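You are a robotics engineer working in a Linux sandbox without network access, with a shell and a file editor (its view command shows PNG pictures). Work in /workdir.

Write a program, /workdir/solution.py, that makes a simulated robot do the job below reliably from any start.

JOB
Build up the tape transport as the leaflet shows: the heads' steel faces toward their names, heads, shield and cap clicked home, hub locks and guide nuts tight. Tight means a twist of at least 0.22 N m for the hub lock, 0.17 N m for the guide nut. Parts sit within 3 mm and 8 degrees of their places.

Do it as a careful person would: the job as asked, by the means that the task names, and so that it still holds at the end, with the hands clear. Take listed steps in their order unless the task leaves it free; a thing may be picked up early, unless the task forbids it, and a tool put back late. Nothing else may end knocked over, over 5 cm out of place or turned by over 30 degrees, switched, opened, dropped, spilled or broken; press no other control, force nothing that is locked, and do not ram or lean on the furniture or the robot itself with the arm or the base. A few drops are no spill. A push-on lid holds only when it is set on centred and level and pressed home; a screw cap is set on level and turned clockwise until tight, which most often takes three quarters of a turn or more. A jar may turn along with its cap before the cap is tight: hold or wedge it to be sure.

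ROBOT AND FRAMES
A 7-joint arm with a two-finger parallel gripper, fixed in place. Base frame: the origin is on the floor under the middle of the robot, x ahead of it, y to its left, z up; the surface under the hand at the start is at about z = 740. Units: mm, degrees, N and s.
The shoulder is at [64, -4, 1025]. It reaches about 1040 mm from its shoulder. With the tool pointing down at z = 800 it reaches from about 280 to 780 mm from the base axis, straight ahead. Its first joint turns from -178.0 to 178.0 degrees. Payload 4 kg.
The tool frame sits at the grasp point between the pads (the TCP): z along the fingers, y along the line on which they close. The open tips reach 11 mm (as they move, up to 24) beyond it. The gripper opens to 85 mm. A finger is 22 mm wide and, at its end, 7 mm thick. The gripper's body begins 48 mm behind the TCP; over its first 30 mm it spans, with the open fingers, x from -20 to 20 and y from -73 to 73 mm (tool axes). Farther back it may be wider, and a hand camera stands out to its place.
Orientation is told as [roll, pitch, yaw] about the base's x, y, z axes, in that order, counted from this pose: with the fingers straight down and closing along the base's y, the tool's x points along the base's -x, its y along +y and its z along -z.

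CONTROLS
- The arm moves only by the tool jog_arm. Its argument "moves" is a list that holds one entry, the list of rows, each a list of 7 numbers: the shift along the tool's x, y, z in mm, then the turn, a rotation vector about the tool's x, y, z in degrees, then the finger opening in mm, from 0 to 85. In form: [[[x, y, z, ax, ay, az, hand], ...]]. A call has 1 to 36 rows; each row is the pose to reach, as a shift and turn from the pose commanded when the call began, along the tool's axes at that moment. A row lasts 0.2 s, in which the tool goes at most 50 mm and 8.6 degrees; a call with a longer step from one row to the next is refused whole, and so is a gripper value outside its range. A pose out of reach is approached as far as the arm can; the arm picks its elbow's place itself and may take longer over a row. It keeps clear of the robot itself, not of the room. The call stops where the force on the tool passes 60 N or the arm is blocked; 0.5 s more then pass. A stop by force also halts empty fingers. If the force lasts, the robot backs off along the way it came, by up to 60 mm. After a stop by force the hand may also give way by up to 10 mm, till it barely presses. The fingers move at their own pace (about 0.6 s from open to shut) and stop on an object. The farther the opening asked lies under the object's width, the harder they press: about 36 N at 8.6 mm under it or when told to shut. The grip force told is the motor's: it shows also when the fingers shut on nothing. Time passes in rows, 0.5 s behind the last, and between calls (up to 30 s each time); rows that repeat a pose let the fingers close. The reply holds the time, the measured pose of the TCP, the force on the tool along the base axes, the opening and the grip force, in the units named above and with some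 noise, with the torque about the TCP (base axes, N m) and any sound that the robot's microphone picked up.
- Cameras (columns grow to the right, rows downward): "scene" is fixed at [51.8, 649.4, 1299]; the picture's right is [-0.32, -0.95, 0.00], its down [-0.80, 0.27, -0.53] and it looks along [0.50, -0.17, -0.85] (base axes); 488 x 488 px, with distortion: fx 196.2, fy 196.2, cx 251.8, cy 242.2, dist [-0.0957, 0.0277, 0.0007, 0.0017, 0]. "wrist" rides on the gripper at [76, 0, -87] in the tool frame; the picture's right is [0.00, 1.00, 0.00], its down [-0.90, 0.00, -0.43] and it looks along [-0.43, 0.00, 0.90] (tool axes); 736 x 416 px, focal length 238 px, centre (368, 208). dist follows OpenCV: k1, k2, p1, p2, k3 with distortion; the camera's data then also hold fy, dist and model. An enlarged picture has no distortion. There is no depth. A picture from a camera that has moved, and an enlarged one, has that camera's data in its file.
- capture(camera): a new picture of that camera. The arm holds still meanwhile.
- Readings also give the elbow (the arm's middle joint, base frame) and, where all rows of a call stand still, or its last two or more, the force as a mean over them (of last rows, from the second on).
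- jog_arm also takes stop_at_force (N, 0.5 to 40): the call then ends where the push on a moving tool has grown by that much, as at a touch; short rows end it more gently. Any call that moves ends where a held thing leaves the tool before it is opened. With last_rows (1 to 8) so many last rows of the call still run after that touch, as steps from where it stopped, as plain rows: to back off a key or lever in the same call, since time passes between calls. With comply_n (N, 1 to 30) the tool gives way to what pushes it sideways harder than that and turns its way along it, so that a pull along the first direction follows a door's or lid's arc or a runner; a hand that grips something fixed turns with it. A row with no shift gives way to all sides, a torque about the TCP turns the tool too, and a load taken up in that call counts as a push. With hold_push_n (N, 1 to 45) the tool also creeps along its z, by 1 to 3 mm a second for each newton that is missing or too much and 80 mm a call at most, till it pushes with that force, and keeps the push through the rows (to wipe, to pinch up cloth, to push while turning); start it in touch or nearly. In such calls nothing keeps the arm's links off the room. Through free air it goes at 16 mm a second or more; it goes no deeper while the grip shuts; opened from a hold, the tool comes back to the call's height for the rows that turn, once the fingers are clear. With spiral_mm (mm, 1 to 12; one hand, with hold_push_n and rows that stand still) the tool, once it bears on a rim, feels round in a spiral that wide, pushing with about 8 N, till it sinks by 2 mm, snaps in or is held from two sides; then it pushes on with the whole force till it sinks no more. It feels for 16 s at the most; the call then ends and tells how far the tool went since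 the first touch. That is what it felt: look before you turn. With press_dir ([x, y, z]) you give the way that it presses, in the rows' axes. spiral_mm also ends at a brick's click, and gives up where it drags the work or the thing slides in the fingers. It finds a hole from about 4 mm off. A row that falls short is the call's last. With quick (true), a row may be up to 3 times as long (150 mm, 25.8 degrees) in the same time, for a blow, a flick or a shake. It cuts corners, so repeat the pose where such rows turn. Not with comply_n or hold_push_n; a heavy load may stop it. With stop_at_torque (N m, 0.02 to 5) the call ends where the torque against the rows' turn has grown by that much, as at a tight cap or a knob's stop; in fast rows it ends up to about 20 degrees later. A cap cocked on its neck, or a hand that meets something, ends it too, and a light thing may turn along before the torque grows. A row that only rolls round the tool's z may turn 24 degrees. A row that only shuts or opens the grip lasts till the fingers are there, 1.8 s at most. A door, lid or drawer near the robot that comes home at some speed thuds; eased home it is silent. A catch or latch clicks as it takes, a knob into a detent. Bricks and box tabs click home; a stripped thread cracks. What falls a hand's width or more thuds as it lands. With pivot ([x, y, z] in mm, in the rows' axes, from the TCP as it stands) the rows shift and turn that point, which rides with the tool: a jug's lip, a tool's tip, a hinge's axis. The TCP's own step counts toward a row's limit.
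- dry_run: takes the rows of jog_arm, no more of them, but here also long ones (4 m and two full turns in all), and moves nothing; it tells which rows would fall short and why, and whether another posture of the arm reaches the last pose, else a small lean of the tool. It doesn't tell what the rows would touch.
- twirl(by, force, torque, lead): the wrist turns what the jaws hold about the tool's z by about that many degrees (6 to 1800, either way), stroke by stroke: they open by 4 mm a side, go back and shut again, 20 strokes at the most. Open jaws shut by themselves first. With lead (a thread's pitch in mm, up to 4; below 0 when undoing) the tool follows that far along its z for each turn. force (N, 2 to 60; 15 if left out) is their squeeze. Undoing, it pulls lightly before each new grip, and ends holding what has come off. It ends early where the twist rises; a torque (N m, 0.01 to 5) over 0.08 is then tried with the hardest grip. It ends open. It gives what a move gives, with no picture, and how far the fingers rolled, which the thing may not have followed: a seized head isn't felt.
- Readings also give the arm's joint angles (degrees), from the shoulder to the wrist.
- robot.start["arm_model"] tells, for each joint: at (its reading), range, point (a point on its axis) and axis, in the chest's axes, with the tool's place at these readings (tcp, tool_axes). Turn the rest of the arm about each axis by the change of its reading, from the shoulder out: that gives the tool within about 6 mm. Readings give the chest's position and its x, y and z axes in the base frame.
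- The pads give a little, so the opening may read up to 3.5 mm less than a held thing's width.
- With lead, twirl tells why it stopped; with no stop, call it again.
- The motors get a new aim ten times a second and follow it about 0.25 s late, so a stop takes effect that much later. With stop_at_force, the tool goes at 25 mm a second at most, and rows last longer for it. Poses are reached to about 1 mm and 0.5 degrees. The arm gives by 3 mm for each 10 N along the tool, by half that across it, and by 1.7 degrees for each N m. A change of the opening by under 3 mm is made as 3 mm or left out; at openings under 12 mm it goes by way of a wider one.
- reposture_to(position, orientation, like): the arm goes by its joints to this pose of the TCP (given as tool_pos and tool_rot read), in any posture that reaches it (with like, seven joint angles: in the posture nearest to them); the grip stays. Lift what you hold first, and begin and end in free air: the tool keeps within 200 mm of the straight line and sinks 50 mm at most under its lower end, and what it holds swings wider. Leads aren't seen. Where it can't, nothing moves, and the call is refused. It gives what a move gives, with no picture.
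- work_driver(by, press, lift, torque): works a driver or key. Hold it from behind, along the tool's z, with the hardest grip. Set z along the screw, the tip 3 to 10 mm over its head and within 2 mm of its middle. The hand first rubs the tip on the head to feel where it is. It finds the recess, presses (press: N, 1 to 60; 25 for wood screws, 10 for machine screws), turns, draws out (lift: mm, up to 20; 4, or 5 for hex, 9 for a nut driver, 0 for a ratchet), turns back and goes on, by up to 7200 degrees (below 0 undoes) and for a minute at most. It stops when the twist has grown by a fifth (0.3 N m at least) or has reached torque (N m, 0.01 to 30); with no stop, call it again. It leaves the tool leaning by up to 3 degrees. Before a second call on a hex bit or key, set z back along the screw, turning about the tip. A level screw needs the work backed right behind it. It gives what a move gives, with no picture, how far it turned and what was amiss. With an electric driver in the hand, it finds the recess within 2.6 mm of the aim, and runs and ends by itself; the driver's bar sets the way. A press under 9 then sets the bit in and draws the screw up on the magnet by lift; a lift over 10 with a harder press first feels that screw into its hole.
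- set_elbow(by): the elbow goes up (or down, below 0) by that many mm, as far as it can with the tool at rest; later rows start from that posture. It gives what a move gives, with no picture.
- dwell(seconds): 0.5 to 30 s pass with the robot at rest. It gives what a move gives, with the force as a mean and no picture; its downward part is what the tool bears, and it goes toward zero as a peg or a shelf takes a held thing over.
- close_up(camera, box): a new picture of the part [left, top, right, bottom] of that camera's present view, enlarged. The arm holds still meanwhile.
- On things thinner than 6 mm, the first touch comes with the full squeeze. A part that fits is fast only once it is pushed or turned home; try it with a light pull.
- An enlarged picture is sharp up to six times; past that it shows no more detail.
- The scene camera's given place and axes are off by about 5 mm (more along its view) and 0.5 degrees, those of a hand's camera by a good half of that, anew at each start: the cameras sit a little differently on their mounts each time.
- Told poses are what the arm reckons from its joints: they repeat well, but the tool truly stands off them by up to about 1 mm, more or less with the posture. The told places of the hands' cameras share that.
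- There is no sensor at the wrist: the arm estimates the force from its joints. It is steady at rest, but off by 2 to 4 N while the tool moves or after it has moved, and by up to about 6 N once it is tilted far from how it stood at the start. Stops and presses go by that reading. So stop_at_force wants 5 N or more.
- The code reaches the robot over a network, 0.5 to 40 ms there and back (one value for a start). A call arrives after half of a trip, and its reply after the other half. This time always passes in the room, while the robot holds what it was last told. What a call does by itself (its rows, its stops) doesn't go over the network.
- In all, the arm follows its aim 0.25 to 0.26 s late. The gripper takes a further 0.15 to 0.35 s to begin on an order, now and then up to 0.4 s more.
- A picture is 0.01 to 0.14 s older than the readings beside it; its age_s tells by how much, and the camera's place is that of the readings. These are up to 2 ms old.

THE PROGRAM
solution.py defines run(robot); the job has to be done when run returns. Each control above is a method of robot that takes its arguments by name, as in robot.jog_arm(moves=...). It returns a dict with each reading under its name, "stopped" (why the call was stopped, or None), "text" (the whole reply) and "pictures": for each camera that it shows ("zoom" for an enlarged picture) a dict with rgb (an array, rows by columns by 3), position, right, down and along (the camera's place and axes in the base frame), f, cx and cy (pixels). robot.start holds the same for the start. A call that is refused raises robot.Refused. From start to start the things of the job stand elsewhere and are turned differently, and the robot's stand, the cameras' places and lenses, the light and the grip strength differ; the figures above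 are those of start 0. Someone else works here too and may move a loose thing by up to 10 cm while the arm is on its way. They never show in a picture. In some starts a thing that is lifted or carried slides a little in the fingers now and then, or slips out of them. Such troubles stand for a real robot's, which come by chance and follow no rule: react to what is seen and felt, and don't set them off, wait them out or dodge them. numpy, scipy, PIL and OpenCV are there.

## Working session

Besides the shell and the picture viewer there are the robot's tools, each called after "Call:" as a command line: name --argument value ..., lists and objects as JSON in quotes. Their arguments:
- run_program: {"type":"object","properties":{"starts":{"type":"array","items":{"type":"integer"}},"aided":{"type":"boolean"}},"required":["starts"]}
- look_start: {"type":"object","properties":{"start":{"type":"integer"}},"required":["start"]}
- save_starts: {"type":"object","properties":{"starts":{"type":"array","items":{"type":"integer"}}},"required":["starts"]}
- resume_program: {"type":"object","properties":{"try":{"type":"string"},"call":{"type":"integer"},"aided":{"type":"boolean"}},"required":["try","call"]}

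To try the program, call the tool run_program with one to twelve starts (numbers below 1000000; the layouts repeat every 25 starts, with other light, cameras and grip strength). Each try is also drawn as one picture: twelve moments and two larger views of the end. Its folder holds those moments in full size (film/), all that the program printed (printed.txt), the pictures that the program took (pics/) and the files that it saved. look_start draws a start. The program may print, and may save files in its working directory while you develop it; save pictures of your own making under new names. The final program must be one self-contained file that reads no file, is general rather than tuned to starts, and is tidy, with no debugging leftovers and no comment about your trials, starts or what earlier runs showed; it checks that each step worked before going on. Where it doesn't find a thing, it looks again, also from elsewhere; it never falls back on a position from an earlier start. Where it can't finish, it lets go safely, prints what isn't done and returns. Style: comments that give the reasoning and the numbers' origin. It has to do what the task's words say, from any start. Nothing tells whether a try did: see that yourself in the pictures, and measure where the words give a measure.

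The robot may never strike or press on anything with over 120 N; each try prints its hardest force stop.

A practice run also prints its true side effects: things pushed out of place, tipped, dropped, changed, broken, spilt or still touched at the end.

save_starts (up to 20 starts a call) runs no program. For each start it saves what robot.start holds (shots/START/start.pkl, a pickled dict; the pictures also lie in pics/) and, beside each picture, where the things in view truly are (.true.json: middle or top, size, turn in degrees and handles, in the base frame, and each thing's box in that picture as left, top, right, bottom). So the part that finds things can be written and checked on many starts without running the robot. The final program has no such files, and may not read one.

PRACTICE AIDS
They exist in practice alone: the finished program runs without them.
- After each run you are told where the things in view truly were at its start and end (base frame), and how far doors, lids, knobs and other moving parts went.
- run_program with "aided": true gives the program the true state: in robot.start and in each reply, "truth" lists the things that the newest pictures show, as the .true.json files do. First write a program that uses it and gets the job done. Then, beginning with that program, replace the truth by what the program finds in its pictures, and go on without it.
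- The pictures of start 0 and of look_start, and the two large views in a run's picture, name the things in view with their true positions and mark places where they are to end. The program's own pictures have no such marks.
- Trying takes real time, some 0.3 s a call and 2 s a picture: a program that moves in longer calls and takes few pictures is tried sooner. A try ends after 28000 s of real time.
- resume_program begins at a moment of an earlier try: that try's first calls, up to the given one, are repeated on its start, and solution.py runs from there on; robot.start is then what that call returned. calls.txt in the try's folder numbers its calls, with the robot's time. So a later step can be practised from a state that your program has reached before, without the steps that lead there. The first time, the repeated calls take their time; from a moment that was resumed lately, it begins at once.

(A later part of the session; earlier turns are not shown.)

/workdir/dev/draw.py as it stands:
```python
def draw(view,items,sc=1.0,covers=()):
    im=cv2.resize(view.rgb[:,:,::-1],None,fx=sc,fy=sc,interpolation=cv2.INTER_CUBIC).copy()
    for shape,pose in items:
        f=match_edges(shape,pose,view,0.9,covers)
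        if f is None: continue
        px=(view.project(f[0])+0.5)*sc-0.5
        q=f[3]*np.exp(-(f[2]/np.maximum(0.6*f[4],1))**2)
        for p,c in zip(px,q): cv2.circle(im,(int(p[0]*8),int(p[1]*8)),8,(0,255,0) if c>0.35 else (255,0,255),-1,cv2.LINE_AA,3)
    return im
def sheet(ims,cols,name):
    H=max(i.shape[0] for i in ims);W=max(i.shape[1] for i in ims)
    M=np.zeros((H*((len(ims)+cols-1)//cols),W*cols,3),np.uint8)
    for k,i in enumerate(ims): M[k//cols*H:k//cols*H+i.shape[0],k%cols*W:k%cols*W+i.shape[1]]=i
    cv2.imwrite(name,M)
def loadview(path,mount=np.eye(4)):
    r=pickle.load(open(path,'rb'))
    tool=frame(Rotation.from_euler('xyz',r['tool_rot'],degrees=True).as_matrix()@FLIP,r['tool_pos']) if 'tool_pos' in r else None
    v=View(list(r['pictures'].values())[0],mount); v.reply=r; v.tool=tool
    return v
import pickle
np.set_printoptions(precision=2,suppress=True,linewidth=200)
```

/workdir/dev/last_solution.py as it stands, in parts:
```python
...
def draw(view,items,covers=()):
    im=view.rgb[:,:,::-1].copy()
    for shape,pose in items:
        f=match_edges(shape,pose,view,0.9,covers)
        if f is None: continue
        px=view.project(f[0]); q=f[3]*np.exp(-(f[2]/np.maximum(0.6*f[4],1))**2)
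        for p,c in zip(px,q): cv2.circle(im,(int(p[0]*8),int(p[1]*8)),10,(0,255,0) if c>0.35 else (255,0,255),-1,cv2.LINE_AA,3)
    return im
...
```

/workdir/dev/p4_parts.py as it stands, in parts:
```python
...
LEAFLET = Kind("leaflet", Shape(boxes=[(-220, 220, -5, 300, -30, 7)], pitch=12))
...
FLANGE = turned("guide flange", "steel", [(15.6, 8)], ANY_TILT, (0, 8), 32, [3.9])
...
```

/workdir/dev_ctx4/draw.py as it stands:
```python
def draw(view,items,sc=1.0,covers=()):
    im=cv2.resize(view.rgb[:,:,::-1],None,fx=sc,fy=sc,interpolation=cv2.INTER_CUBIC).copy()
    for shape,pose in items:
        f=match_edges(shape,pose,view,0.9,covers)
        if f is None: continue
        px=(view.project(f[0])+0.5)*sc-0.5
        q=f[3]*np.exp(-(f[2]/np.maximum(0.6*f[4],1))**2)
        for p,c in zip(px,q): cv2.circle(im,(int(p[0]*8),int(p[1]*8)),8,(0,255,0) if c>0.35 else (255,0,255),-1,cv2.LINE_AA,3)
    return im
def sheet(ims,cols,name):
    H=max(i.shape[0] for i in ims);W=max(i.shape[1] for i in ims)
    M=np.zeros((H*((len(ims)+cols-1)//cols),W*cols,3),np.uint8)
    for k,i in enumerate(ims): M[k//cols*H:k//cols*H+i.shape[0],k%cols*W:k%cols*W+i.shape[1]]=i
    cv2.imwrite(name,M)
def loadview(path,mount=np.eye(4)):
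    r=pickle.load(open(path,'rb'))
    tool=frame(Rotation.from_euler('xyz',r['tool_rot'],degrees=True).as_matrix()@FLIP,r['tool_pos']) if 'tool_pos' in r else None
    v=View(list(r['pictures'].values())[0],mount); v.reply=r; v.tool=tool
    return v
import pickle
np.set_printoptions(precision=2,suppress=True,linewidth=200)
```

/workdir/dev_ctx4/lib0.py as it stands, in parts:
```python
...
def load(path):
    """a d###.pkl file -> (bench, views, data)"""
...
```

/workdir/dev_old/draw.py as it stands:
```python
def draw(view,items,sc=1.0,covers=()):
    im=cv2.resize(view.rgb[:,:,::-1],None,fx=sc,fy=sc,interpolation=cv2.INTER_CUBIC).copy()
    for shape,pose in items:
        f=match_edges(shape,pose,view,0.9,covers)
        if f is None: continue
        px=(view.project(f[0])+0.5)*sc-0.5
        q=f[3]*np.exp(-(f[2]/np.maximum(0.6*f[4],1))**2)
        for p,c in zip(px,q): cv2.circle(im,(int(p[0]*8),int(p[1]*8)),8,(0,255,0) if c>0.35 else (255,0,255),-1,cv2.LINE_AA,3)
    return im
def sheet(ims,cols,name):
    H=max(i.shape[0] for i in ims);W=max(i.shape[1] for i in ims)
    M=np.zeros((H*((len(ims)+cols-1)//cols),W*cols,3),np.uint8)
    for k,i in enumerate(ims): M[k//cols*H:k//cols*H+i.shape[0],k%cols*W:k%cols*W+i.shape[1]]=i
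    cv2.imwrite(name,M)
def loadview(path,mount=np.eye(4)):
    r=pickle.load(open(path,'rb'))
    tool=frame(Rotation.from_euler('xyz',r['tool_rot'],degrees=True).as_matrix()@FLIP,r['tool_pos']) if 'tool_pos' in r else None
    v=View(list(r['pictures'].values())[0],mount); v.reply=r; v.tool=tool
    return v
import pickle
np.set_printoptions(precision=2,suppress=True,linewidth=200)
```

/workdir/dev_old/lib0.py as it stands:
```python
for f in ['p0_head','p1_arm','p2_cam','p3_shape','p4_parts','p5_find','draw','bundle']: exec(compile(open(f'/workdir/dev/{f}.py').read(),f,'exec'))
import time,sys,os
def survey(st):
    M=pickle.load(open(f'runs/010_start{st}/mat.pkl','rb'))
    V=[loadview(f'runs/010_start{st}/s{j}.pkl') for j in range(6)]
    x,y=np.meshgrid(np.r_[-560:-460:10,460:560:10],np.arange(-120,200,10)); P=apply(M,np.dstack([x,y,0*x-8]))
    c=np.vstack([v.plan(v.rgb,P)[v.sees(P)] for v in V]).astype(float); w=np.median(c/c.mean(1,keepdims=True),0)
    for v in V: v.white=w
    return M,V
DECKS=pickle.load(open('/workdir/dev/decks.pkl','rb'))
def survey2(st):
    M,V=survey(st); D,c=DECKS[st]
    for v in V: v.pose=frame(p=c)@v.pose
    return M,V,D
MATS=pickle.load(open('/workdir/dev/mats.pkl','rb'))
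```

View /workdir/runs/044_start18/film.png

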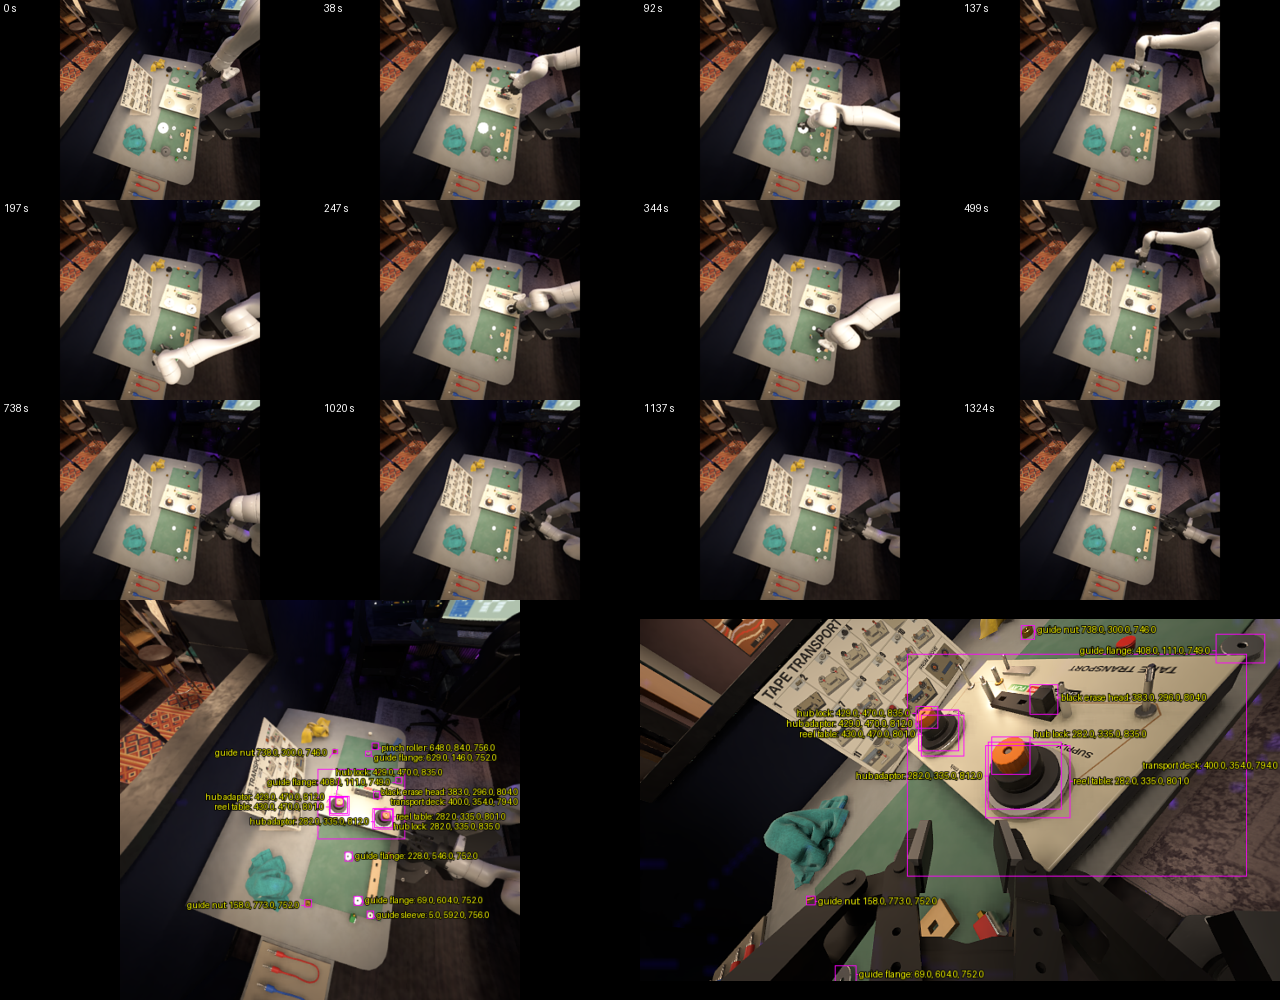

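```bash
cd /workdir; python3 - <<'E'
import pickle,glob
for f in sorted(glob.glob('/workdir/shots/*/start.pkl'),key=lambda f:int(f.split('/')[-2])):
    S=pickle.load(open(f,'rb')); print(f.split('/')[-2],[round(x) for x in S['joint angles']],end='; ')
E
echo; head -12 runs/044_start14/log.txt | cut -c1-140; grep -c JOINTS runs/044_start14/log.txt; grep JOINTS runs/044_start14/log.txt | awk 'NR%18==0' | cut -c1-110; cat > /tmp/a.py <<'E'
exec(open('/workdir/dev/lib0.py').read())
b,V,D=load('/workdir/runs/044_start19/d075_last.pkl'); ims=[draw(V[0],[(FLANGE.shape,D['pose'])],1)]
b,V,D=load('/workdir/runs/044_start19/d074_inspect.pkl'); ims+=[draw(V[0],[(t.shape,t.pose) for t in b.things[1:] if t.kind is not LEAFLET],1)]
cv2.imwrite('/workdir/view/a.jpg',np.hstack(ims))
E
python3 /tmp/a.py; grep -A9 "fingers met" runs/044_start19/log.txt | cut -c1-170
```

```text
0 [42, 24, 1, 79, 0, 76, 139]; 1 [18, 24, 50, 85, -18, 80, -147]; 2 [87, 22, -2, 87, 1, 71, 91]; 3 [1, 18, -37, 90, 11, 76, 141]; 4 [43, 17, -3, 93, 1, 70, 134]; 5 [84, 7, -2, 88, 0, 84, 94]; 6 [-30, 24, -68, 84, 23, 86, 143]; 7 [75, 18, -1, 81, 0, 81, 104]; 8 [46, 16, -2, 89, 0, 76, 132]; 9 [63, 23, -2, 82, 1, 74, 115]; 10 [57, 15, -3, 81, 1, 84, 120]; 11 [29, 27, -12, 74, 5, 79, 140]; 12 [73, 16, 12, 79, -3, 85, 118]; 13 [-38, 31, -74, 80, 30, 91, 146]; 14 [130, -41, 86, 92, 41, 92, 136]; 15 [59, 18, -2, 90, 1, 72, 118]; 16 [-5, 22, -41, 87, 15, 76, 143]; 17 [59, 16, 2, 76, 0, 88, 123]; 18 [48, 15, 0, 83, 0, 83, 131]; 19 [18, 27, -23, 70, 10, 84, 140]; 
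  JOINTS [ -3.97  16.29  -0.    83.09   5.38  74.45 -42.38] [145.0, -18.8, 140.5, 84.2, 18.3, 75.9, -51.2] (np.float64(0.5879421747442033), 
  JOINTS [-10.4   26.32  -0.    73.64  13.13  63.09 -38.62] [145.9, -29.3, 144.3, 74.6, 32.9, 67.0, -49.9] (np.float64(0.5050307814302584), 
  JOINTS [-53.03  15.2   -0.    89.79  -3.43  54.55   9.42] [93.1, -18.2, 138.3, 90.9, 12.9, 55.1, -1.7] (np.float64(1.2896597823818885), 0.
  JOINTS [-55.09   2.53  -0.   100.21  -1.41  68.87  10.69] [79.7, -2.0, 137.1, 101.4, -0.4, 68.8, 12.8] (np.float64(0.8996195088744432), 0.
  JOINTS [-97.29  30.54  -0.    61.2   -6.19  83.49  52.53] [63.2, -33.1, 146.5, 62.1, 12.3, 83.6, 42.6] (np.float64(1.3704916051064335), 0.
  JOINTS [-90.63  39.89  -0.    50.13 -15.33  75.44  47.78] [73.0, -42.8, 144.5, 51.1, 10.9, 74.5, 36.8] (np.float64(0.4366652715883915), 0.
  JOINTS [ -57.67   18.36   -0.     99.15   -0.21   62.72 -129.03] [96.4, -20.1, 149.5, 100.1, 11.1, 63.0, -137.2] (np.float64(1.31332394120
  JOINTS [-56.34  18.43  -0.   118.96  -5.1   27.72 -45.87] [84.5, -24.1, 133.2, 120.1, 31.4, 31.1, -78.1] (np.float64(1.2403071187767747), 
  JOINTS [-50.93  41.31  -0.    73.76   1.11  76.98   3.89] [102.1, -50.0, 129.2, 75.0, 34.5, 83.9, -19.6] (np.float64(1.1023249304916176), 
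  JOINTS [-51.55  17.97  -0.   119.43  -3.43  27.73  67.8 ] [88.8, -23.6, 132.8, 120.7, 32.6, 31.3, 35.8] (np.float64(0.8244164890469936), 0
  JOINTS [-47.88  17.34  -0.   100.96   0.09  61.77 141.14] [84.1, -29.6, 113.4, 102.4, 29.3, 67.8, 113.6] (np.float64(0.6184528828226932), 
  JOINTS [-51.03  29.43  -0.   100.94  -0.04  49.73  74.45] [105.6, -32.3, 150.0, 101.7, 19.9, 51.5, 59.0] (np.float64(0.7397338092094565), 
161
  JOINTS [-38.58  49.66  -0.    62.02   0.94  83.11  47.38] [119.6, -56.8, 132.7, 63.4, 35.2, 89.0, 27.2] (np.
  JOINTS [-61.46  37.73  -0.    81.2   -0.15  61.22  50.13] [85.9, -50.5, 120.3, 82.6, 44.2, 72.4, 18.7] (np.f
  JOINTS [-8.92 53.54 -0.   64.15 -0.71 47.1  45.81] [146.4, -64.5, 123.6, 65.6, 58.9, 60.3, 15.1] (np.float64
  JOINTS [-45.12  25.12  -0.   106.6    0.74  48.09 -40.38] [110.5, -27.5, 150.6, 107.5, 18.0, 49.4, -54.0] (n
  JOINTS [-87.1   39.74  -0.    89.87  -0.13  50.41  96.38] [72.8, -42.8, 151.0, 90.7, 24.3, 52.9, 79.0] (np.f
  JOINTS [ -8.25  43.58  -0.    81.62  -0.12  54.8  -88.57] [148.6, -49.0, 141.7, 82.6, 32.7, 59.8, -110.8] (n
  JOINTS [-97.85  50.62  -0.    71.58  -2.73  42.95 -81.82] [66.8, -53.1, 153.7, 72.4, 26.6, 45.0, -98.9] (np.
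  JOINTS [-97.97  33.42  -0.   109.38 -47.5   54.3  132.24] [38.5, -55.0, 111.2, 110.8, 19.5, 40.9, 71.8] (np.
SETBACK the fingers met something t=994 call=408 F=[-0.2 -0.8 10.1] w=47.7  [600.  216.5 776.4] 
  review guide sleeve 0.66 0.64 [-0.16 -0.23  0.23]
  review guide flange 0.83 0.82 [ 0.27 -0.01  0.1 ]
  review cap 0.54 0.56 [0.81 0.31 0.17]
  search; lacking {} d076_search
guide flange inspect 2 0.71 rival 0.00 (was 0.94) [791.05 140.72 748.22] moved [-0.87  0.15  0.01] up [ 0. -0.  1.] d077_inspect t=1011 call=417 F=[ 0.  -0.8  0.7] w=85.1
  plan c=1.6 lean 8/8 t=32 open=47 to deck hold [ -7.52   0.    24.76   0.   172.5    0.  ]
  last 0.84/0.82 [ 0.4 -0.2  0. ] d078_last
  down [-0.41  0.2  -0.4   0.2  -0.07  0.27] t=1020 call=421 F=[ 0.8 -0.1  0.1] w=47.2 
  grip 32 t=1022 call=422 F=[0.8 0.  0.3] w=30.7  29.2
```

View /workdir/view/a.jpg

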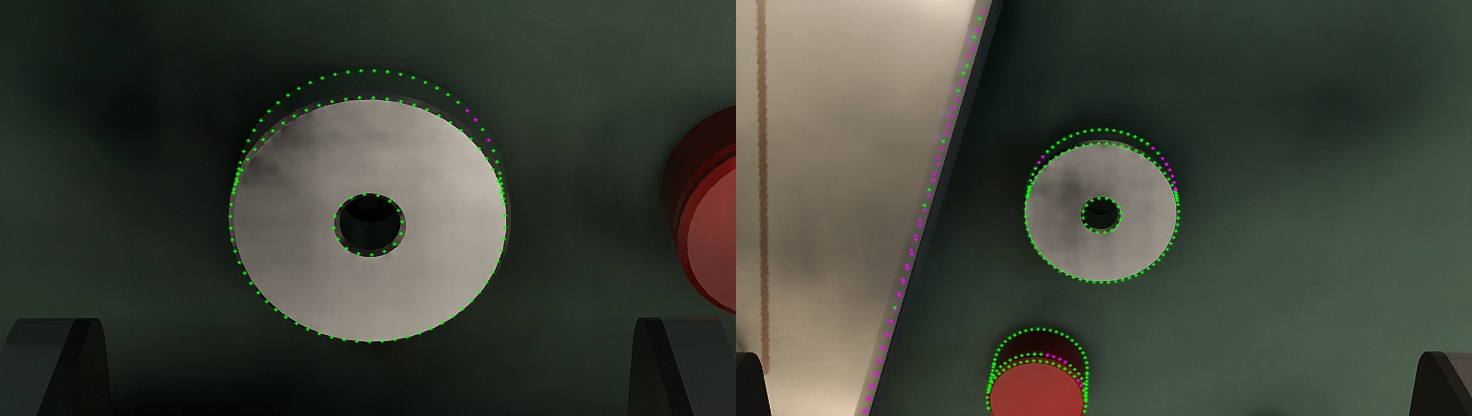

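```bash
cd /workdir; ls dev; wc -l dev/p*.py; cat dev/p0_head.py dev/p1_arm.py
```

```text
base.py
bundle.py
dbg.py
deck0.py
deckfit.pkl
decks.pkl
draw.py
e1.py
e10.py
e11.py
e2.py
e3.py
e4.py
e5.py
e6.py
e7.py
e8.py
e9.py
ed.py
k.py
l.sh
last_solution.py
lib0.py
m.py
mat0.py
mats.pkl
mk.sh
mont.py
mount3.pkl
p0_head.py
p1_arm.py
p2_cam.py
p3_shape.py
p4_parts.py
p5_find.py
p6_world.py
p7_look.py
p8_plan.py
p9_work.py
q.sh
rect.py
resume.txt
s.py
t.py
t2.py
thead.py
things0.pkl
things12.pkl
things13.pkl
things16.pkl
things19.pkl
things2.pkl
things5.pkl
things7.pkl
things9.pkl
tr.py
tstock.py
util.py
x.py
   74 dev/p0_head.py
  164 dev/p1_arm.py
   95 dev/p2_cam.py
  259 dev/p3_shape.py
  193 dev/p4_parts.py
  204 dev/p5_find.py
   56 dev/p6_world.py
  194 dev/p7_look.py
  148 dev/p8_plan.py
  389 dev/p9_work.py
 1776 total
"""Builds up the tape transport with one arm and its wrist camera."""
import functools
import itertools
import math
import re

import cv2
import numpy as np
from scipy import sparse
from scipy.spatial.transform import Rotation

X, Y, UP = np.eye(3)
FLIP = np.diag([-1.0, 1.0, -1.0])        # tool axes at roll = pitch = yaw = 0


def unit(v):
    v = np.asarray(v, float)
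    return v / np.maximum(np.linalg.norm(v, axis=-1, keepdims=True), 1e-12)


def turn(axis, degrees):
    return Rotation.from_rotvec(unit(axis) * math.radians(degrees)).as_matrix()


def swing(a, b):
    """The shortest rotation that takes direction a to direction b."""
    axis = np.cross(a, b)
    if np.linalg.norm(axis) < 1e-9:
        axis = np.cross(a, np.eye(3)[np.argmin(np.abs(a))])
    return turn(axis, angle(a, b))


def angle(a, b):
    return math.degrees(math.acos(np.clip(unit(a) @ unit(b), -1, 1)))


def heading(degrees):
    return np.array([math.cos(math.radians(degrees)), math.sin(math.radians(degrees)), 0.0])


def frame(R=np.eye(3), p=(0, 0, 0)):
    """A pose, or an array of poses, from rotations and places."""
    T = np.zeros(np.broadcast_shapes(np.shape(R)[:-2], np.shape(p)[:-1]) + (4, 4))
    T[..., :3, :3], T[..., :3, 3], T[..., 3, 3] = R, p, 1
    return T


def shift(x=0.0, y=0.0, z=0.0):
    return frame(p=(x, y, z))


def along(axis, distance, T):
    return frame(p=distance * axis) @ T


def inv(T):
    return frame(T[:3, :3].T, -T[:3, :3].T @ T[:3, 3])


def apply(T, points):
    return np.asarray(points, float) @ T[:3, :3].T + T[:3, 3]


def twist(v):
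    """A small motion: three shifts in mm, then a rotation vector in radians."""
    return frame(Rotation.from_rotvec(v[3:]).as_matrix(), v[:3])


def apart(A, B):
    """Distance (mm) and angle (degrees) between two poses."""
    cos = (np.trace(A[:3, :3].T @ B[:3, :3]) - 1) / 2
    return np.linalg.norm(A[:3, 3] - B[:3, 3]), math.degrees(math.acos(np.clip(cos, -1, 1)))


class Setback(Exception):
    """A step did not go as planned; the hand is made free and the step is begun again."""

    def __init__(self, reason, place=None, weight=1):
        super().__init__(reason)
        self.place = place        # where a new look may clear the matter up
        self.weight = weight      # how much of the patience for one step it uses up


def spins(axis, degrees):
    return Rotation.from_rotvec(np.outer(np.radians(degrees), axis)).as_matrix()


class Kinematics:
    """The arm with its elbow up, as a ball shoulder, a hinge and a ball wrist: right to about 1 cm."""

    def __init__(self, start):
        model = start["arm_model"]
        points = np.array(model["point"]) + start["chest position"]
        tcp = np.array(model["tcp"]) + start["chest position"]
        self.shoulder = np.array([points[0, 0], points[0, 1], points[1, 2]])
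        self.upper = np.linalg.norm(points[3] - points[1])
        self.fore = np.linalg.norm(points[5] - points[3])
        self.hand = np.linalg.norm(tcp - points[5])

    def wrist(self, T):
        """The wrist's middle, counted from the shoulder."""
        return T[..., :3, 3] - self.hand * T[..., :3, 2] - self.shoulder

    def spare(self, T):
        return self.upper + self.fore - np.linalg.norm(self.wrist(T), axis=-1)

    def joints(self, T):
        """Joint angles for tool poses (n, 4, 4). Joint 6 keeps its sign: a wrist that goes through straight may flip."""
        x, y, z = self.wrist(T).T
        a, b, d = self.upper, self.fore, np.sqrt(x * x + y * y + z * z)
        q1 = np.degrees(np.arctan2(y, x))
        q2 = np.degrees(np.arctan2(np.hypot(x, y), z) - np.arccos(np.clip((a * a + d * d - b * b) / (2 * a * d), -1, 1)))
        q4 = np.degrees(np.arccos(np.clip((d * d - a * a - b * b) / (2 * a * b), -1, 1)))
        W = (spins(UP, q1) @ spins(Y, q2 + q4)).transpose(0, 2, 1) @ T[:, :3, :3] * (-1, -1, 1)
        q5 = -np.arctan2(W[:, 1, 2], W[:, 0, 2])
        q6 = np.arccos(np.clip(W[:, 2, 2], -1, 1))
        q7 = -np.arctan2(W[:, 2, 1], -W[:, 2, 0])
        return np.c_[q1, q2, 0 * q1, q4, np.degrees(np.c_[q5, q6, q7])]

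    def poses(self, q):
        upper = spins(UP, q[:, 0]) @ spins(Y, q[:, 1])
        fore = upper @ spins(Y, q[:, 3])
        R = fore @ spins(UP, -q[:, 4]) @ spins(Y, q[:, 5]) @ spins(UP, -q[:, 6]) * (-1, -1, 1)
        return frame(R, self.shoulder + self.upper * upper[:, :, 2] + self.fore * fore[:, :, 2] + self.hand * R[:, :, 2])

    def strain(self, T):
        """A cost for each pose that grows toward the joints' ends, full stretch and a straight wrist."""
        q = np.abs(self.joints(T))
        reach = np.hypot(*self.wrist(T)[:, :2].T)
        shares = np.c_[(60 - self.spare(T)) / 48, (260 - reach) / 80, (q[:, 3] - 125) / 15, (q[:, 4] - 80) / 50,
                       (q[:, 5] - 95) / 17, (38 - q[:, 5]) / 20, (q[:, 6] - 100) / 62].clip(0)
        return np.where(shares.max(1) > 1, np.inf, (shares ** 2).sum(1) + (q[:, 6] / 300) ** 2)


def line(A, B, step=40.0):
    """Poses from A to B in rows of at most `step` mm and 7 degrees."""
    gap, turned = apart(A, B)
    n = math.ceil(max(gap / step, turned / 7, 1e-6))
    share = np.arange(1, n + 1)[:, None] / n
    spin = Rotation.from_matrix(A[:3, :3].T @ B[:3, :3]).as_rotvec()
    return list(frame(A[:3, :3] @ Rotation.from_rotvec(share * spin).as_matrix(), A[:3, 3] + share * (B - A)[:3, 3]))


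def paced(path):
    """Rows along a finely sampled path, with a gentle start and stop."""
    length = np.cumsum([0] + [max(np.divide(apart(A, B), (43, 7.6))) for A, B in zip(path, path[1:])])
    n = math.ceil(length[-1] + 1.9)
    speed = np.minimum(1, 0.35 * np.minimum(np.arange(1, n + 1), np.arange(n, 0, -1)))
    marks = np.cumsum(speed) / speed.sum() * length[-1]
    return [path[i] for i in np.searchsorted(length, marks[:-1])] + [path[-1]]


class Arm:
    """Sends the tool through poses, which are 4 x 4 frames in the base frame.

    Rows count from the pose last commanded (`aim`), which friction in the joints leaves some
    tenths of a millimetre from the measured one (`pose`).
    """

    def __init__(self, robot):
        self.robot = robot
        self.kin = Kinematics(robot.start)
        self.opening, self.clicked = 85.0, False
        self.note(robot.start)

    def note(self, reply, aim=None):
        self.reply, self.width = reply, reply["grip_width"]
        R = Rotation.from_euler("xyz", reply["tool_rot"], degrees=True).as_matrix() @ FLIP
        self.pose = frame(R, reply["tool_pos"])
        self.clicked |= bool(re.search("heard.*snap", reply["text"]))
        self.aim = self.pose if aim is None or reply["stopped"] or "out of reach" in reply["text"] else aim
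        return reply

    def follow(self, path, opening=None, **options):
        """Runs the rows; tells whether all of them ran."""
        self.opening = self.opening if opening is None else min(opening, 85.0)
        for poses in np.split(np.array(path), range(36, len(path), 36)):
            steps = inv(self.aim) @ poses
            rows = np.c_[steps[:, :3, 3], Rotation.from_matrix(steps[:, :3, :3]).as_rotvec(degrees=True),
                         np.full(len(steps), self.opening)]
            self.note(self.robot.jog_arm(moves=[rows.tolist()], **options), poses[-1])
            if self.aim is self.pose:
                return False
        return True

    def move(self, T, step=40.0, opening=None, **options):
        return self.follow(line(self.aim, T, step), opening, **options)

    def grip(self, opening):
        self.follow([self.aim], opening)

    def push(self, way, force):
        """Pushes on until something clicks, or with that force; then takes the load off again."""
        for _ in range(6):
            more = force + way @ self.reply["force"]
            if self.clicked or more < 3 or not self.move(along(way, 7, self.aim), 0.8, stop_at_force=min(max(more, 7), 40)):
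                break
            DEBUG('push', self)
        self.move(self.pose)

    def feel(self, way, force):
        """Feels round for the hole, and pushes into it."""
        self.note(self.robot.jog_arm(moves=[[[0, 0, 0, 0, 0, 0, self.opening]] * 4], hold_push_n=force, spiral_mm=4,
                                     press_dir=(way @ self.aim[:3, :3]).tolist()))

    def raised(self, T, rise):
        """A pose lifted, and drawn in where that would take it out of reach."""
        T = shift(z=rise) @ T
        return frame(p=-unit(self.kin.wrist(T) * (1, 1, 0)) * max(0, 15 - self.kin.spare(T))) @ T if rise else T

    def route(self, T, rise, drop):
        """Up, over by the joints' shortest way, which rolls the wrist the right way round, and down."""
        A, B = self.raised(self.aim, rise), self.raised(T, drop)
        qa, qb = self.kin.joints(np.array([A, B]))
        over = self.kin.poses(np.linspace(qa, qb, math.ceil(np.abs(qb - qa).sum() * 3) + 2))
        return [self.aim, *line(self.aim, A, 2)], list(over[1:-1]), [B, *line(B, T, 2)]

    def lift_elbow(self):
        """Rolling the tool swings the elbow aside bit by bit; this brings it back to the top."""
        if abs(self.reply["joint angles"][2]) > 32:
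            aim = self.aim
            self.note(self.robot.set_elbow(by=300))
            self.move(aim)

    def untangle(self):
        """Goes back to the posture of the start by short stages: first the wrist up high, then its own joints."""
        DEBUG('untangle', self.reply["joint angles"], self.kin.joints(self.pose[None])[0])
        self.move(self.raised(self.aim, max(900 - self.aim[2, 3], 1)))
        now = np.r_[self.kin.joints(self.pose[None])[0, :4], self.reply["joint angles"][4:]]
        usual = np.r_[now[0], 24, 0, 79, 0, 77, 0]
        high = np.r_[usual[:4], now[4:]]
        stages = np.vstack([np.linspace(now, high, 3)[1:], np.linspace(high, usual, 5)[1:]])
        for q, T in zip(stages, self.kin.poses(stages)):
            rpy = Rotation.from_matrix(T[:3, :3] @ FLIP).as_euler("xyz", degrees=True)
            self.note(self.robot.reposture_to(position=T[:3, 3].tolist(), orientation=rpy.tolist(), like=q.tolist()))
            DEBUG('stage', q, self.reply["joint angles"], self.pose[:3, 3])
```

```bash
cd /workdir; cat dev/p7_look.py dev/p8_plan.py
```

```text
# What is known before a fit, as spreads along and about three axes (mm, radians). They are set about ten
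# times tighter than the true doubt, as the many points of one edge don't err independently.
LEVEL = (30, 30, 0.01, 1e-5, 1e-5, 0.1)                # the mat: anywhere, but flat on the table
RESTING = (3, 3, 0.02, 0.002, 0.002, 0.05)             # on the ground: free to slide and turn there
STANDING = (0.3, 0.3, 0.03, 0.0002, 0.0002, 0.002)     # the deck or the rack, since it was last measured
SEATED = (0.3, 0.3, 1, 0.02, 0.02, 0.02)               # on a post: free to slide along it
GRIPPED = (1, 0.1, 0.02, 0.001, 0.01, 0.002)           # between the pads, in the tool's axes
SLID = (3, 0.1, 0.5, 0.001, 0.05, 0.002)               # the same, once it has slid there


def outward(point):
    return unit(np.asarray(point) * (1, 1, 0))


def hanging(ahead, lean=0.0, roll=0.0):
    """Tool axes with the fingers down and the camera on the side `ahead`, leaning that way and rolled."""
    return turn(np.cross(ahead, UP), lean) @ np.c_[ahead, np.cross(ahead, UP), -UP] @ turn(UP, roll)


class Bench:
    """The arm, its camera and what is known of the things on the table."""

    def __init__(self, robot):
        self.robot, self.arm = robot, Arm(robot)
        self.lens = View(robot.start["pictures"]["wrist"])
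        self.camera = inv(self.arm.pose) @ self.lens.told          # its told place in the tool frame
        self.mount, self.white = np.eye(4), np.ones(3)
        self.things = []
        self.held = self.hold = None                               # the thing in the hand, and its pose there
        self.deck = self.mat = self.leaflet = None
        self.mistaken = []                                         # finds that a close look did not bear out
        self.dropped = set()                                       # kinds that may have fallen onto the deck
        self.snags = []                                            # tool poses with which a part could not be taken

    def relief(self, without=None, margin=2):
        return Relief([thing for thing in self.things if thing is not without and thing is not self.held], margin)

    def covers(self, without=None):
        return [(thing.shape, thing.pose) for thing in self.things
                if thing not in (without, self.held, self.mat)]

    def outline(self, opening):
        """Points on the hand at this opening, or on the hand and what it holds."""
        if self.held:
            return np.vstack([apply(self.hold, self.held.shape.points[::4]), hand_points(round(self.arm.width))])
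        return hand_points(round(opening))

    def travel(self, T, opening=None, least_rise=0.0):
        """Goes to a pose by the lowest way that keeps the hand and what it holds clear of everything."""
        arm = self.arm
        opening = arm.opening if opening is None else min(opening, 85.0)
        points, relief = self.outline(max(arm.width, opening)), self.relief(margin=10)
        for retry in (False, True):
            if retry or arm.reply["joint angles"][5] < 0:
                arm.untangle()
            for rise, drop in sorted(itertools.product((0, 30, 70, 120, 200), repeat=2), key=sum):
                up, over, down = arm.route(T, max(rise, least_rise), drop)
                if relief.clears(np.array([up[-1], *over[::6], down[0]]), points, 14).all():
                    break
            if arm.follow(paced(up + over + down) + [T, T], opening):
                DEBUG('joints', arm)
                return arm.lift_elbow()
            if arm.reply["stopped"]:
                raise Setback("the hand was stopped on its way", arm.pose[:3, 3])
        raise Setback("a pose was out of reach")

    def picture(self, point=None, half=None):
        """A picture from the wrist: the whole view, or enlarged to `half` mm to each side of a point."""
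        if point is None:
            shot = self.robot.capture(camera="wrist")["pictures"]["wrist"]
        else:
            local = apply(inv(self.arm.pose @ self.camera @ self.mount), point)
            size = np.array(self.lens.rgb.shape[1::-1])
            side = size / size[0] * np.clip(half * self.lens.f / max(local[2], 1), size[0] / 12, size[0] / 2)
            middle = np.clip(local[:2] / max(local[2], 1) * self.lens.f + self.lens.centre, side, size - side)
            box = [round(v) for v in (*(middle - side), *(middle + side))]
            shot = self.robot.close_up(camera="wrist", box=box)["pictures"]["zoom"]
        view = View(shot, self.mount, self.white)
        # The camera's told place strays from the tool's by half a millimetre with the posture, and
        # moves go by the tool's. The picture's axes are told more finely, though.
        self.arm.pose = frame(view.told[:3, :3] @ self.camera[:3, :3].T, self.arm.pose[:3, 3])
        view.told = self.arm.pose @ self.camera
        view.pose = view.told @ self.mount
        view.covers = [(hand_shape(round(self.arm.width)), self.arm.pose)]
        if self.held:
            view.covers.append((self.held.shape, self.arm.pose @ self.hold))
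        return view

    def stance(self, R, point, distance):
        """The tool pose with axes R that has a point straight ahead of the camera."""
        return frame(R, point - R @ apply(self.camera, distance * UP))

    def overview(self, mat):
        """Pictures of the whole work area from 42 cm above it, at twice the camera's plain scale."""
        views = []
        for x, y, lean in ((-340, -70, 8), (-340, 60, 21), (0, 60, 21), (0, -70, 8), (360, -70, 8), (360, 60, 21)):
            R = hanging(mat[:3, 1], lean)
            eye = apply(mat, (x, y, 420))
            self.travel(frame(R, eye - R @ self.camera[:3, 3]), 85)
            ahead = self.arm.pose @ self.camera
            views.append(self.picture(apply(ahead, (0.1 * x, -120, 420)), 325))
            if (x, y) == (0, 60):
                wide = self.picture()
        return views, wide

    def survey(self):
        """Finds the fixed things, and with the deck as a target, how the camera sits on the hand."""
        mat = find_mat(View(self.robot.capture(camera="scene")["pictures"]["scene"]))
        views, wide = self.overview(mat)
        table = apply(mat, [(x, y, TABLE_TOP - MAT_TOP) for x in (*range(-560, -460, 10), *range(460, 560, 10))
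                            for y in range(-120, 200, 10)]).reshape(20, -1, 3)
        greys = np.vstack([view.plan(view.rgb, table)[view.sees(table)] for view in views]) + 1.0
        self.white = np.median(greys / greys.mean(1, keepdims=True), 0)
        for view in views:
            view.white = self.white
        score, deck = identify(DECK, views, mat[:3, 3], 120, count=3)
        if score < 0.3:
            raise Setback("the deck was not found")
        self.deck, self.mat = Thing(DECK, deck), Thing(MAT, mat)
        self.leaflet = Thing(LEAFLET, find_leaflet([wide], mat, [(DECK.shape, deck)]))
        self.things = [self.mat, self.deck, self.leaflet]
        close = []
        for lean, roll, distance in ((0, 140, 300), (25, 60, 220), (-12, 0, 240), (25, -60, 220), (0, -140, 300), (0, -70, 200)):
            tools = np.array([self.stance(hanging(outward(deck[:3, 3]), lean + more, roll), deck[:3, 3], distance)
                              for more in (0, 10, -10, 20, -20)])
            self.travel(tools[np.argmin(self.arm.kin.strain(tools) + (0, 0.3, 0.3, 0.8, 0.8))])
            close.append(self.picture(deck[:3, 3], 200))
        deck, mount = fit_mount(DECK.shape, deck, views + close, self.mount, (8, 6, 4, 3, 2, 1.2))
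        height = DECK_TOP - (MAT_TOP - TABLE_TOP) / 2 * (angle(deck[:3, 2], UP) > 0.7)      # tilted: two feet off the mat
        self.deck.pose, self.mount = fit_mount(DECK.shape, deck, views + close, mount, (1.2, 0.8, 0.5), height)
        for view in views:
            view.pose = view.told @ self.mount
        # The scene picture leaves the mat up to 25 mm off, and other things' edges run beside its own.
        mats = [fit_pose(MAT.shape, mat @ shift(x, y), views, (14, 9, 5, 3, 1.5), self.covers(), (mat, mat, LEVEL))
                for x, y in itertools.product(range(-24, 25, 12), repeat=2)]
        self.mat.pose = max(mats, key=lambda pose: edge_support(MAT.shape, pose, views, self.covers(), slack=1.5))
        DEBUG('survey', self, views, close, wide)
        if edge_support(DECK.shape, self.deck.pose, close) < 0.4:
            raise Setback("the pictures of the deck did not agree")
        self.take_stock(views)

    def ground(self, points):
        """The points, set down on the deck, the mat or the table."""
        z = np.full(points.shape[:-1], TABLE_TOP)
        for thing in (self.mat, self.deck):
            for box in thing.shape.boxes:
                local = apply(inv(thing.pose), np.concatenate([points[..., :2], z[..., None]], -1))
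                inside = ((local[..., :2] > box[[0, 2]]) & (local[..., :2] < box[[1, 3]])).all(-1)
                z = z + inside * np.maximum(box[5] - local[..., 2], 0)
        return np.concatenate([points[..., :2], z[..., None]], -1)

    def rested(self, shape, pose, doubt=4):
        """A pose freed of the errors in lean (degrees) and height (mm) that the pictures leave."""
        flat = unit(np.where(np.abs(pose[2, :3]) < math.radians(doubt), 0, pose[2, :3]))
        R = swing(pose[:3, :3] @ flat, UP) @ pose[:3, :3]
        pose = frame(R, apply(pose, shape.middle) - R @ shape.middle)
        points = apply(pose, shape.points)
        gap = (points[:, 2] - self.ground(points)[:, 2]).min() - 0.2
        return shift(z=-gap) @ pose if gap < doubt else pose

    def room_for(self, thing):
        """Whether a thing would share no room with a known one, nor with the foot of a post."""
        posts = np.c_[DECK.shape.rounds[:, :2], DECK.shape.rounds[:, 3] + 3]
        return (thing.shape.distance(apply(inv(thing.pose) @ self.deck.pose, posts)).min() > -2
                and not any(thing.overlaps(other) for other in self.things if other not in (self.mat, self.held)))

    def lacking(self, kind):
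        return STOCK[kind] - sum(thing.kind is kind for thing in self.things)

    def take_stock(self, views):
        """Looks in these pictures for the things whose places are not known: large ones first, doubtful ones last."""
        grid = self.ground(apply(self.mat.pose, level_grid((10, 50, 0), Chart.CELL, 290, 126)))
        doubtful = []
        for on_deck, kinds in ((False, STOCK), (True, self.dropped)):
            if not any(map(self.lacking, kinds)):
                continue
            chart = Chart(views, grid + 8 * UP, (grid[..., 2] > MAT_TOP + 10) == on_deck)
            for kind in filter(self.lacking, kinds):
                for spot in chart.spots(kind, self.lacking(kind) + 5, self.covers()):
                    score, pose = identify(kind, views, self.ground(spot), max(12, 0.5 * kind.shape.size), self.covers(), 3)
                    DEBUG('cand', kind, (score, pose))
                    thing = Thing(kind, self.rested(kind.shape, pose), score)
                    if apply(inv(self.mat.pose), thing.middle)[1] < TABLE_FRONT or not self.room_for(thing):
                        continue
                    if all(other.kind is not kind or np.linalg.norm(other.middle - thing.middle) > 15 or score > 1.2 * other.score
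                           for other in self.mistaken):
                        (self.things if score > kind.sure and not on_deck else doubtful).append(thing)
                    if not self.lacking(kind):
                        break
        for thing in sorted(doubtful, key=lambda thing: thing.kind.sure - thing.score):
            if thing.score > 0.5 * thing.kind.sure and self.lacking(thing.kind) and self.room_for(thing):
                self.things.append(thing)


# Costs in planning. A lean of 35 degrees in taking, or of 25 in putting down, counts 1.
REGRASP = 3.0         # putting a part down and taking it anew
RIGHTING = 5.0        # the least that it takes to turn a lying part upright: a lean of 45 degrees at both ends


def lean_of(tools):
    return np.degrees(np.arccos(np.clip(-tools[..., 2, 2], -1, 1)))


class Goal:
    """Poses in which a part may be put down, with a cost each; `seats` is None for the bare mat."""

    def __init__(self, poses, costs=0.0, seats=None):
        self.poses, self.costs = np.array(poses).reshape(-1, 4, 4), costs
        self.seats = seats or [None] * len(self.poses)


class Planner(Bench):
    """Chooses how to take a part so that it can also be put where it has to go."""

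    def base_of(self, seat):
        return next(thing for thing in self.things if thing.kind is seat.base)

    def seat_pose(self, seat):
        return self.base_of(seat).pose @ seat.pose

    def seat_goal(self, seats):
        """A part that may slide the last bit can be let go a little early where the fingers lack room."""
        options = [(self.seat_pose(seat) @ shift(z=early) @ alike, 0.25 * early, seat) for seat in seats
                   for alike in seat.kind.alike if alike[2, 2] > 0
                   for early in ((0,) if seat.torque or seat.depth < 12 else (0, 3, 7))]
        poses, costs, seats = zip(*options) if options else ((), (), ())
        return Goal(poses, np.array(costs), seats)

    def free_spots(self, thing):
        """The most open places on the mat that the hand reaches from straight above, with a cost each."""
        cell = 4.0
        grid = apply(self.mat.pose, level_grid(0, cell, 106, 36))
        free = np.pad(self.relief(thing).height(grid) < MAT_TOP + 1, 1)
        room = cv2.distanceTransform(free.astype(np.uint8), cv2.DIST_L2, 5)[1:-1, 1:-1] * cell - thing.shape.size
        radius = np.hypot(grid[..., 0], grid[..., 1])
        cost = ((60 - room).clip(0) / 30) ** 2 + (np.abs(radius - 590) / 130) ** 4 + np.linalg.norm(grid - thing.middle, axis=2) / 700
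        cost[(room < 3) | (radius > 760)] = np.inf
        spots = []
        while len(spots) < 8 and np.isfinite(cost.min()):
            spots.append((grid.reshape(-1, 3)[cost.argmin()], cost.min()))
            cost[np.linalg.norm(grid - spots[-1][0], axis=2) < 45] = np.inf
        return spots

    def mat_goal(self, thing, turns):
        poses, costs = [], []
        for (spot, cost), R in itertools.product(self.free_spots(thing), turns):
            poses.append(frame(R, spot - R @ thing.shape.middle * (1, 1, 0) - (thing.shape.points @ R[2]).min() * UP))
            costs.append(cost)
        return Goal(poses, np.array(costs))

    def upright_goal(self, thing):
        """A head stands only in a free slot of the rack, any other part on the mat."""
        if thing.kind not in HEADS:
            return self.mat_goal(thing, spins(UP, np.arange(0, 360, 15)))
        slots = [Seat(thing.kind, xy, 10, 17, base=RACK, yaw=yaw) for xy in SLOTS for yaw in (0, 180) if not self.lacking(RACK)]
        relief, footprint = self.relief(thing), thing.shape.points * (1.3, 1.3, 0)
        return self.seat_goal([slot for slot in slots if relief.clears(self.seat_pose(slot)[None], footprint, -2)[0]])

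    def lying_goal(self, thing, seat):
        """On its side on the mat; each pose also bears the cost of righting the part from there."""
        sides = [turn(X, 90) @ turn(UP, spin) for spin in range(0, 360, 90)]
        goal = self.mat_goal(thing, spun(sides, 20))
        relief, onward = self.relief(thing), np.full(len(goal.poses), 30.0)
        after = [(0.0, self.seat_goal([seat])), (REGRASP, self.upright_goal(thing))]
        for (thickness, grasps, costs), (detour, then) in itertools.product(grasp_families(thing.kind), after):
            if np.isfinite(self.placing(then, grasps[0])).any():
                taking = self.effort(goal.poses @ grasps[0], 35)
                for grasp, cost in zip(grasps[::2], costs[::2]):
                    put = self.landing(relief, then, grasp, thickness, 20) if (taking + detour + cost < onward).any() else None
                    if put is not None:
                        total = taking + detour + cost + put[0]
                        better = np.flatnonzero(total < onward)
                        better = better[relief.clears(goal.poses[better] @ grasp, hand_points(round(thickness + 15)), 2)]
                        onward[better] = total[better]
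        goal.costs = goal.costs + np.where(onward < 30, onward - RIGHTING, np.inf)
        return goal

    def goals(self, thing, seat):
        """The seat, and places where the part can be taken anew, each with the least cost of that detour."""
        yield 0.0, lambda: self.seat_goal([seat])
        yield REGRASP, lambda: self.upright_goal(thing)
        if thing.shape.size < 30:
            yield REGRASP + RIGHTING, lambda: self.lying_goal(thing, seat)

    def effort(self, tools, easy_lean):
        """A cost for tool poses at the work: it grows with their lean and as the closing line leaves the level."""
        lean, skew = lean_of(tools), np.degrees(np.arcsin(np.abs(tools[:, 2, 1]).clip(0, 1)))
        cost = np.where((lean > 68) | (skew > 42), np.inf, (lean / easy_lean) ** 2 + (skew / 15) ** 2)
        for T in self.snags:
            cost += 6 * (np.linalg.norm(tools[:, :3, 3] - T[:3, 3], axis=1) < 25) * (np.abs(tools[:, :3, 1] @ T[:3, 1]) > 0.9)
        able = np.isfinite(cost)
        if able.any():
            cost[able] += self.arm.kin.strain(tools[able])
        return cost

    def cheapest(self, relief, tools, costs, widths, limit=np.inf):
        """The number of the cheapest pose that leaves the hand room at these openings, or None."""
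        order = np.argsort(costs)[:np.sum(costs < limit)]
        for batch in np.split(order, [3, 12, 40]):
            for width in widths:
                batch = batch[relief.clears(tools[batch], hand_points(round(width)), 1.2)]
            if len(batch):
                return batch[0]
        return None

    def placing(self, goal, grasp):
        """The costs of a goal's poses for a part held with this grasp."""
        return goal.costs + self.effort(goal.poses @ grasp, 25)

    def landing(self, relief, goal, grasp, thickness, limit):
        """The best of a goal's poses for a part held with this grasp, as (cost, pose, seat), or None."""
        costs = self.placing(goal, grasp)
        j = self.cheapest(relief, goal.poses @ grasp, costs, (thickness + 7, thickness), limit)
        return None if j is None else (costs[j], goal.poses[j], goal.seats[j])

    def plan(self, thing, seat):
        """The best way to move a part on: (its pose, grasp, thickness, opening) and (new pose, seat or None)."""
        relief, starts = self.relief(thing), thing.pose @ thing.kind.alike
        families = [(family, self.effort(starts @ family[1][0], 35)) for family in grasp_families(thing.kind)]
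        best, found = 45.0, None
        for detour, make_goal in self.goals(thing, seat):
            if detour >= best:
                break
            goal = make_goal()
            ranked = [(taking.min(), self.placing(goal, family[1][0]).min(initial=np.inf), family, taking)
                      for family, taking in families if taking.min() < best]
            for least_take, least_put, (thickness, grasps, costs), taking in sorted(ranked, key=lambda item: item[0] + item[1]):
                for (grasp, cost), (play, tight) in itertools.product(zip(grasps, costs), ((15, 0.0), (7, 1.5))):
                    left = best - detour - cost - tight
                    if least_take + least_put < left:
                        i = self.cheapest(relief, starts @ grasp, taking, (thickness + play, thickness), left - least_put)
                        put = None if i is None else self.landing(relief, goal, grasp, thickness, left - taking[i])
                        if put is not None:
                            best = best - left + taking[i] + put[0]
                            found = (starts[i], grasp, thickness, thickness + play), put[1:]
        DEBUG('plan', thing, best, found)
        if found is None:
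            self.snags.append(frame(turn(X, 90), thing.middle))
            raise Setback(f"no way was found to take the {thing.kind.name}")
        return found
```

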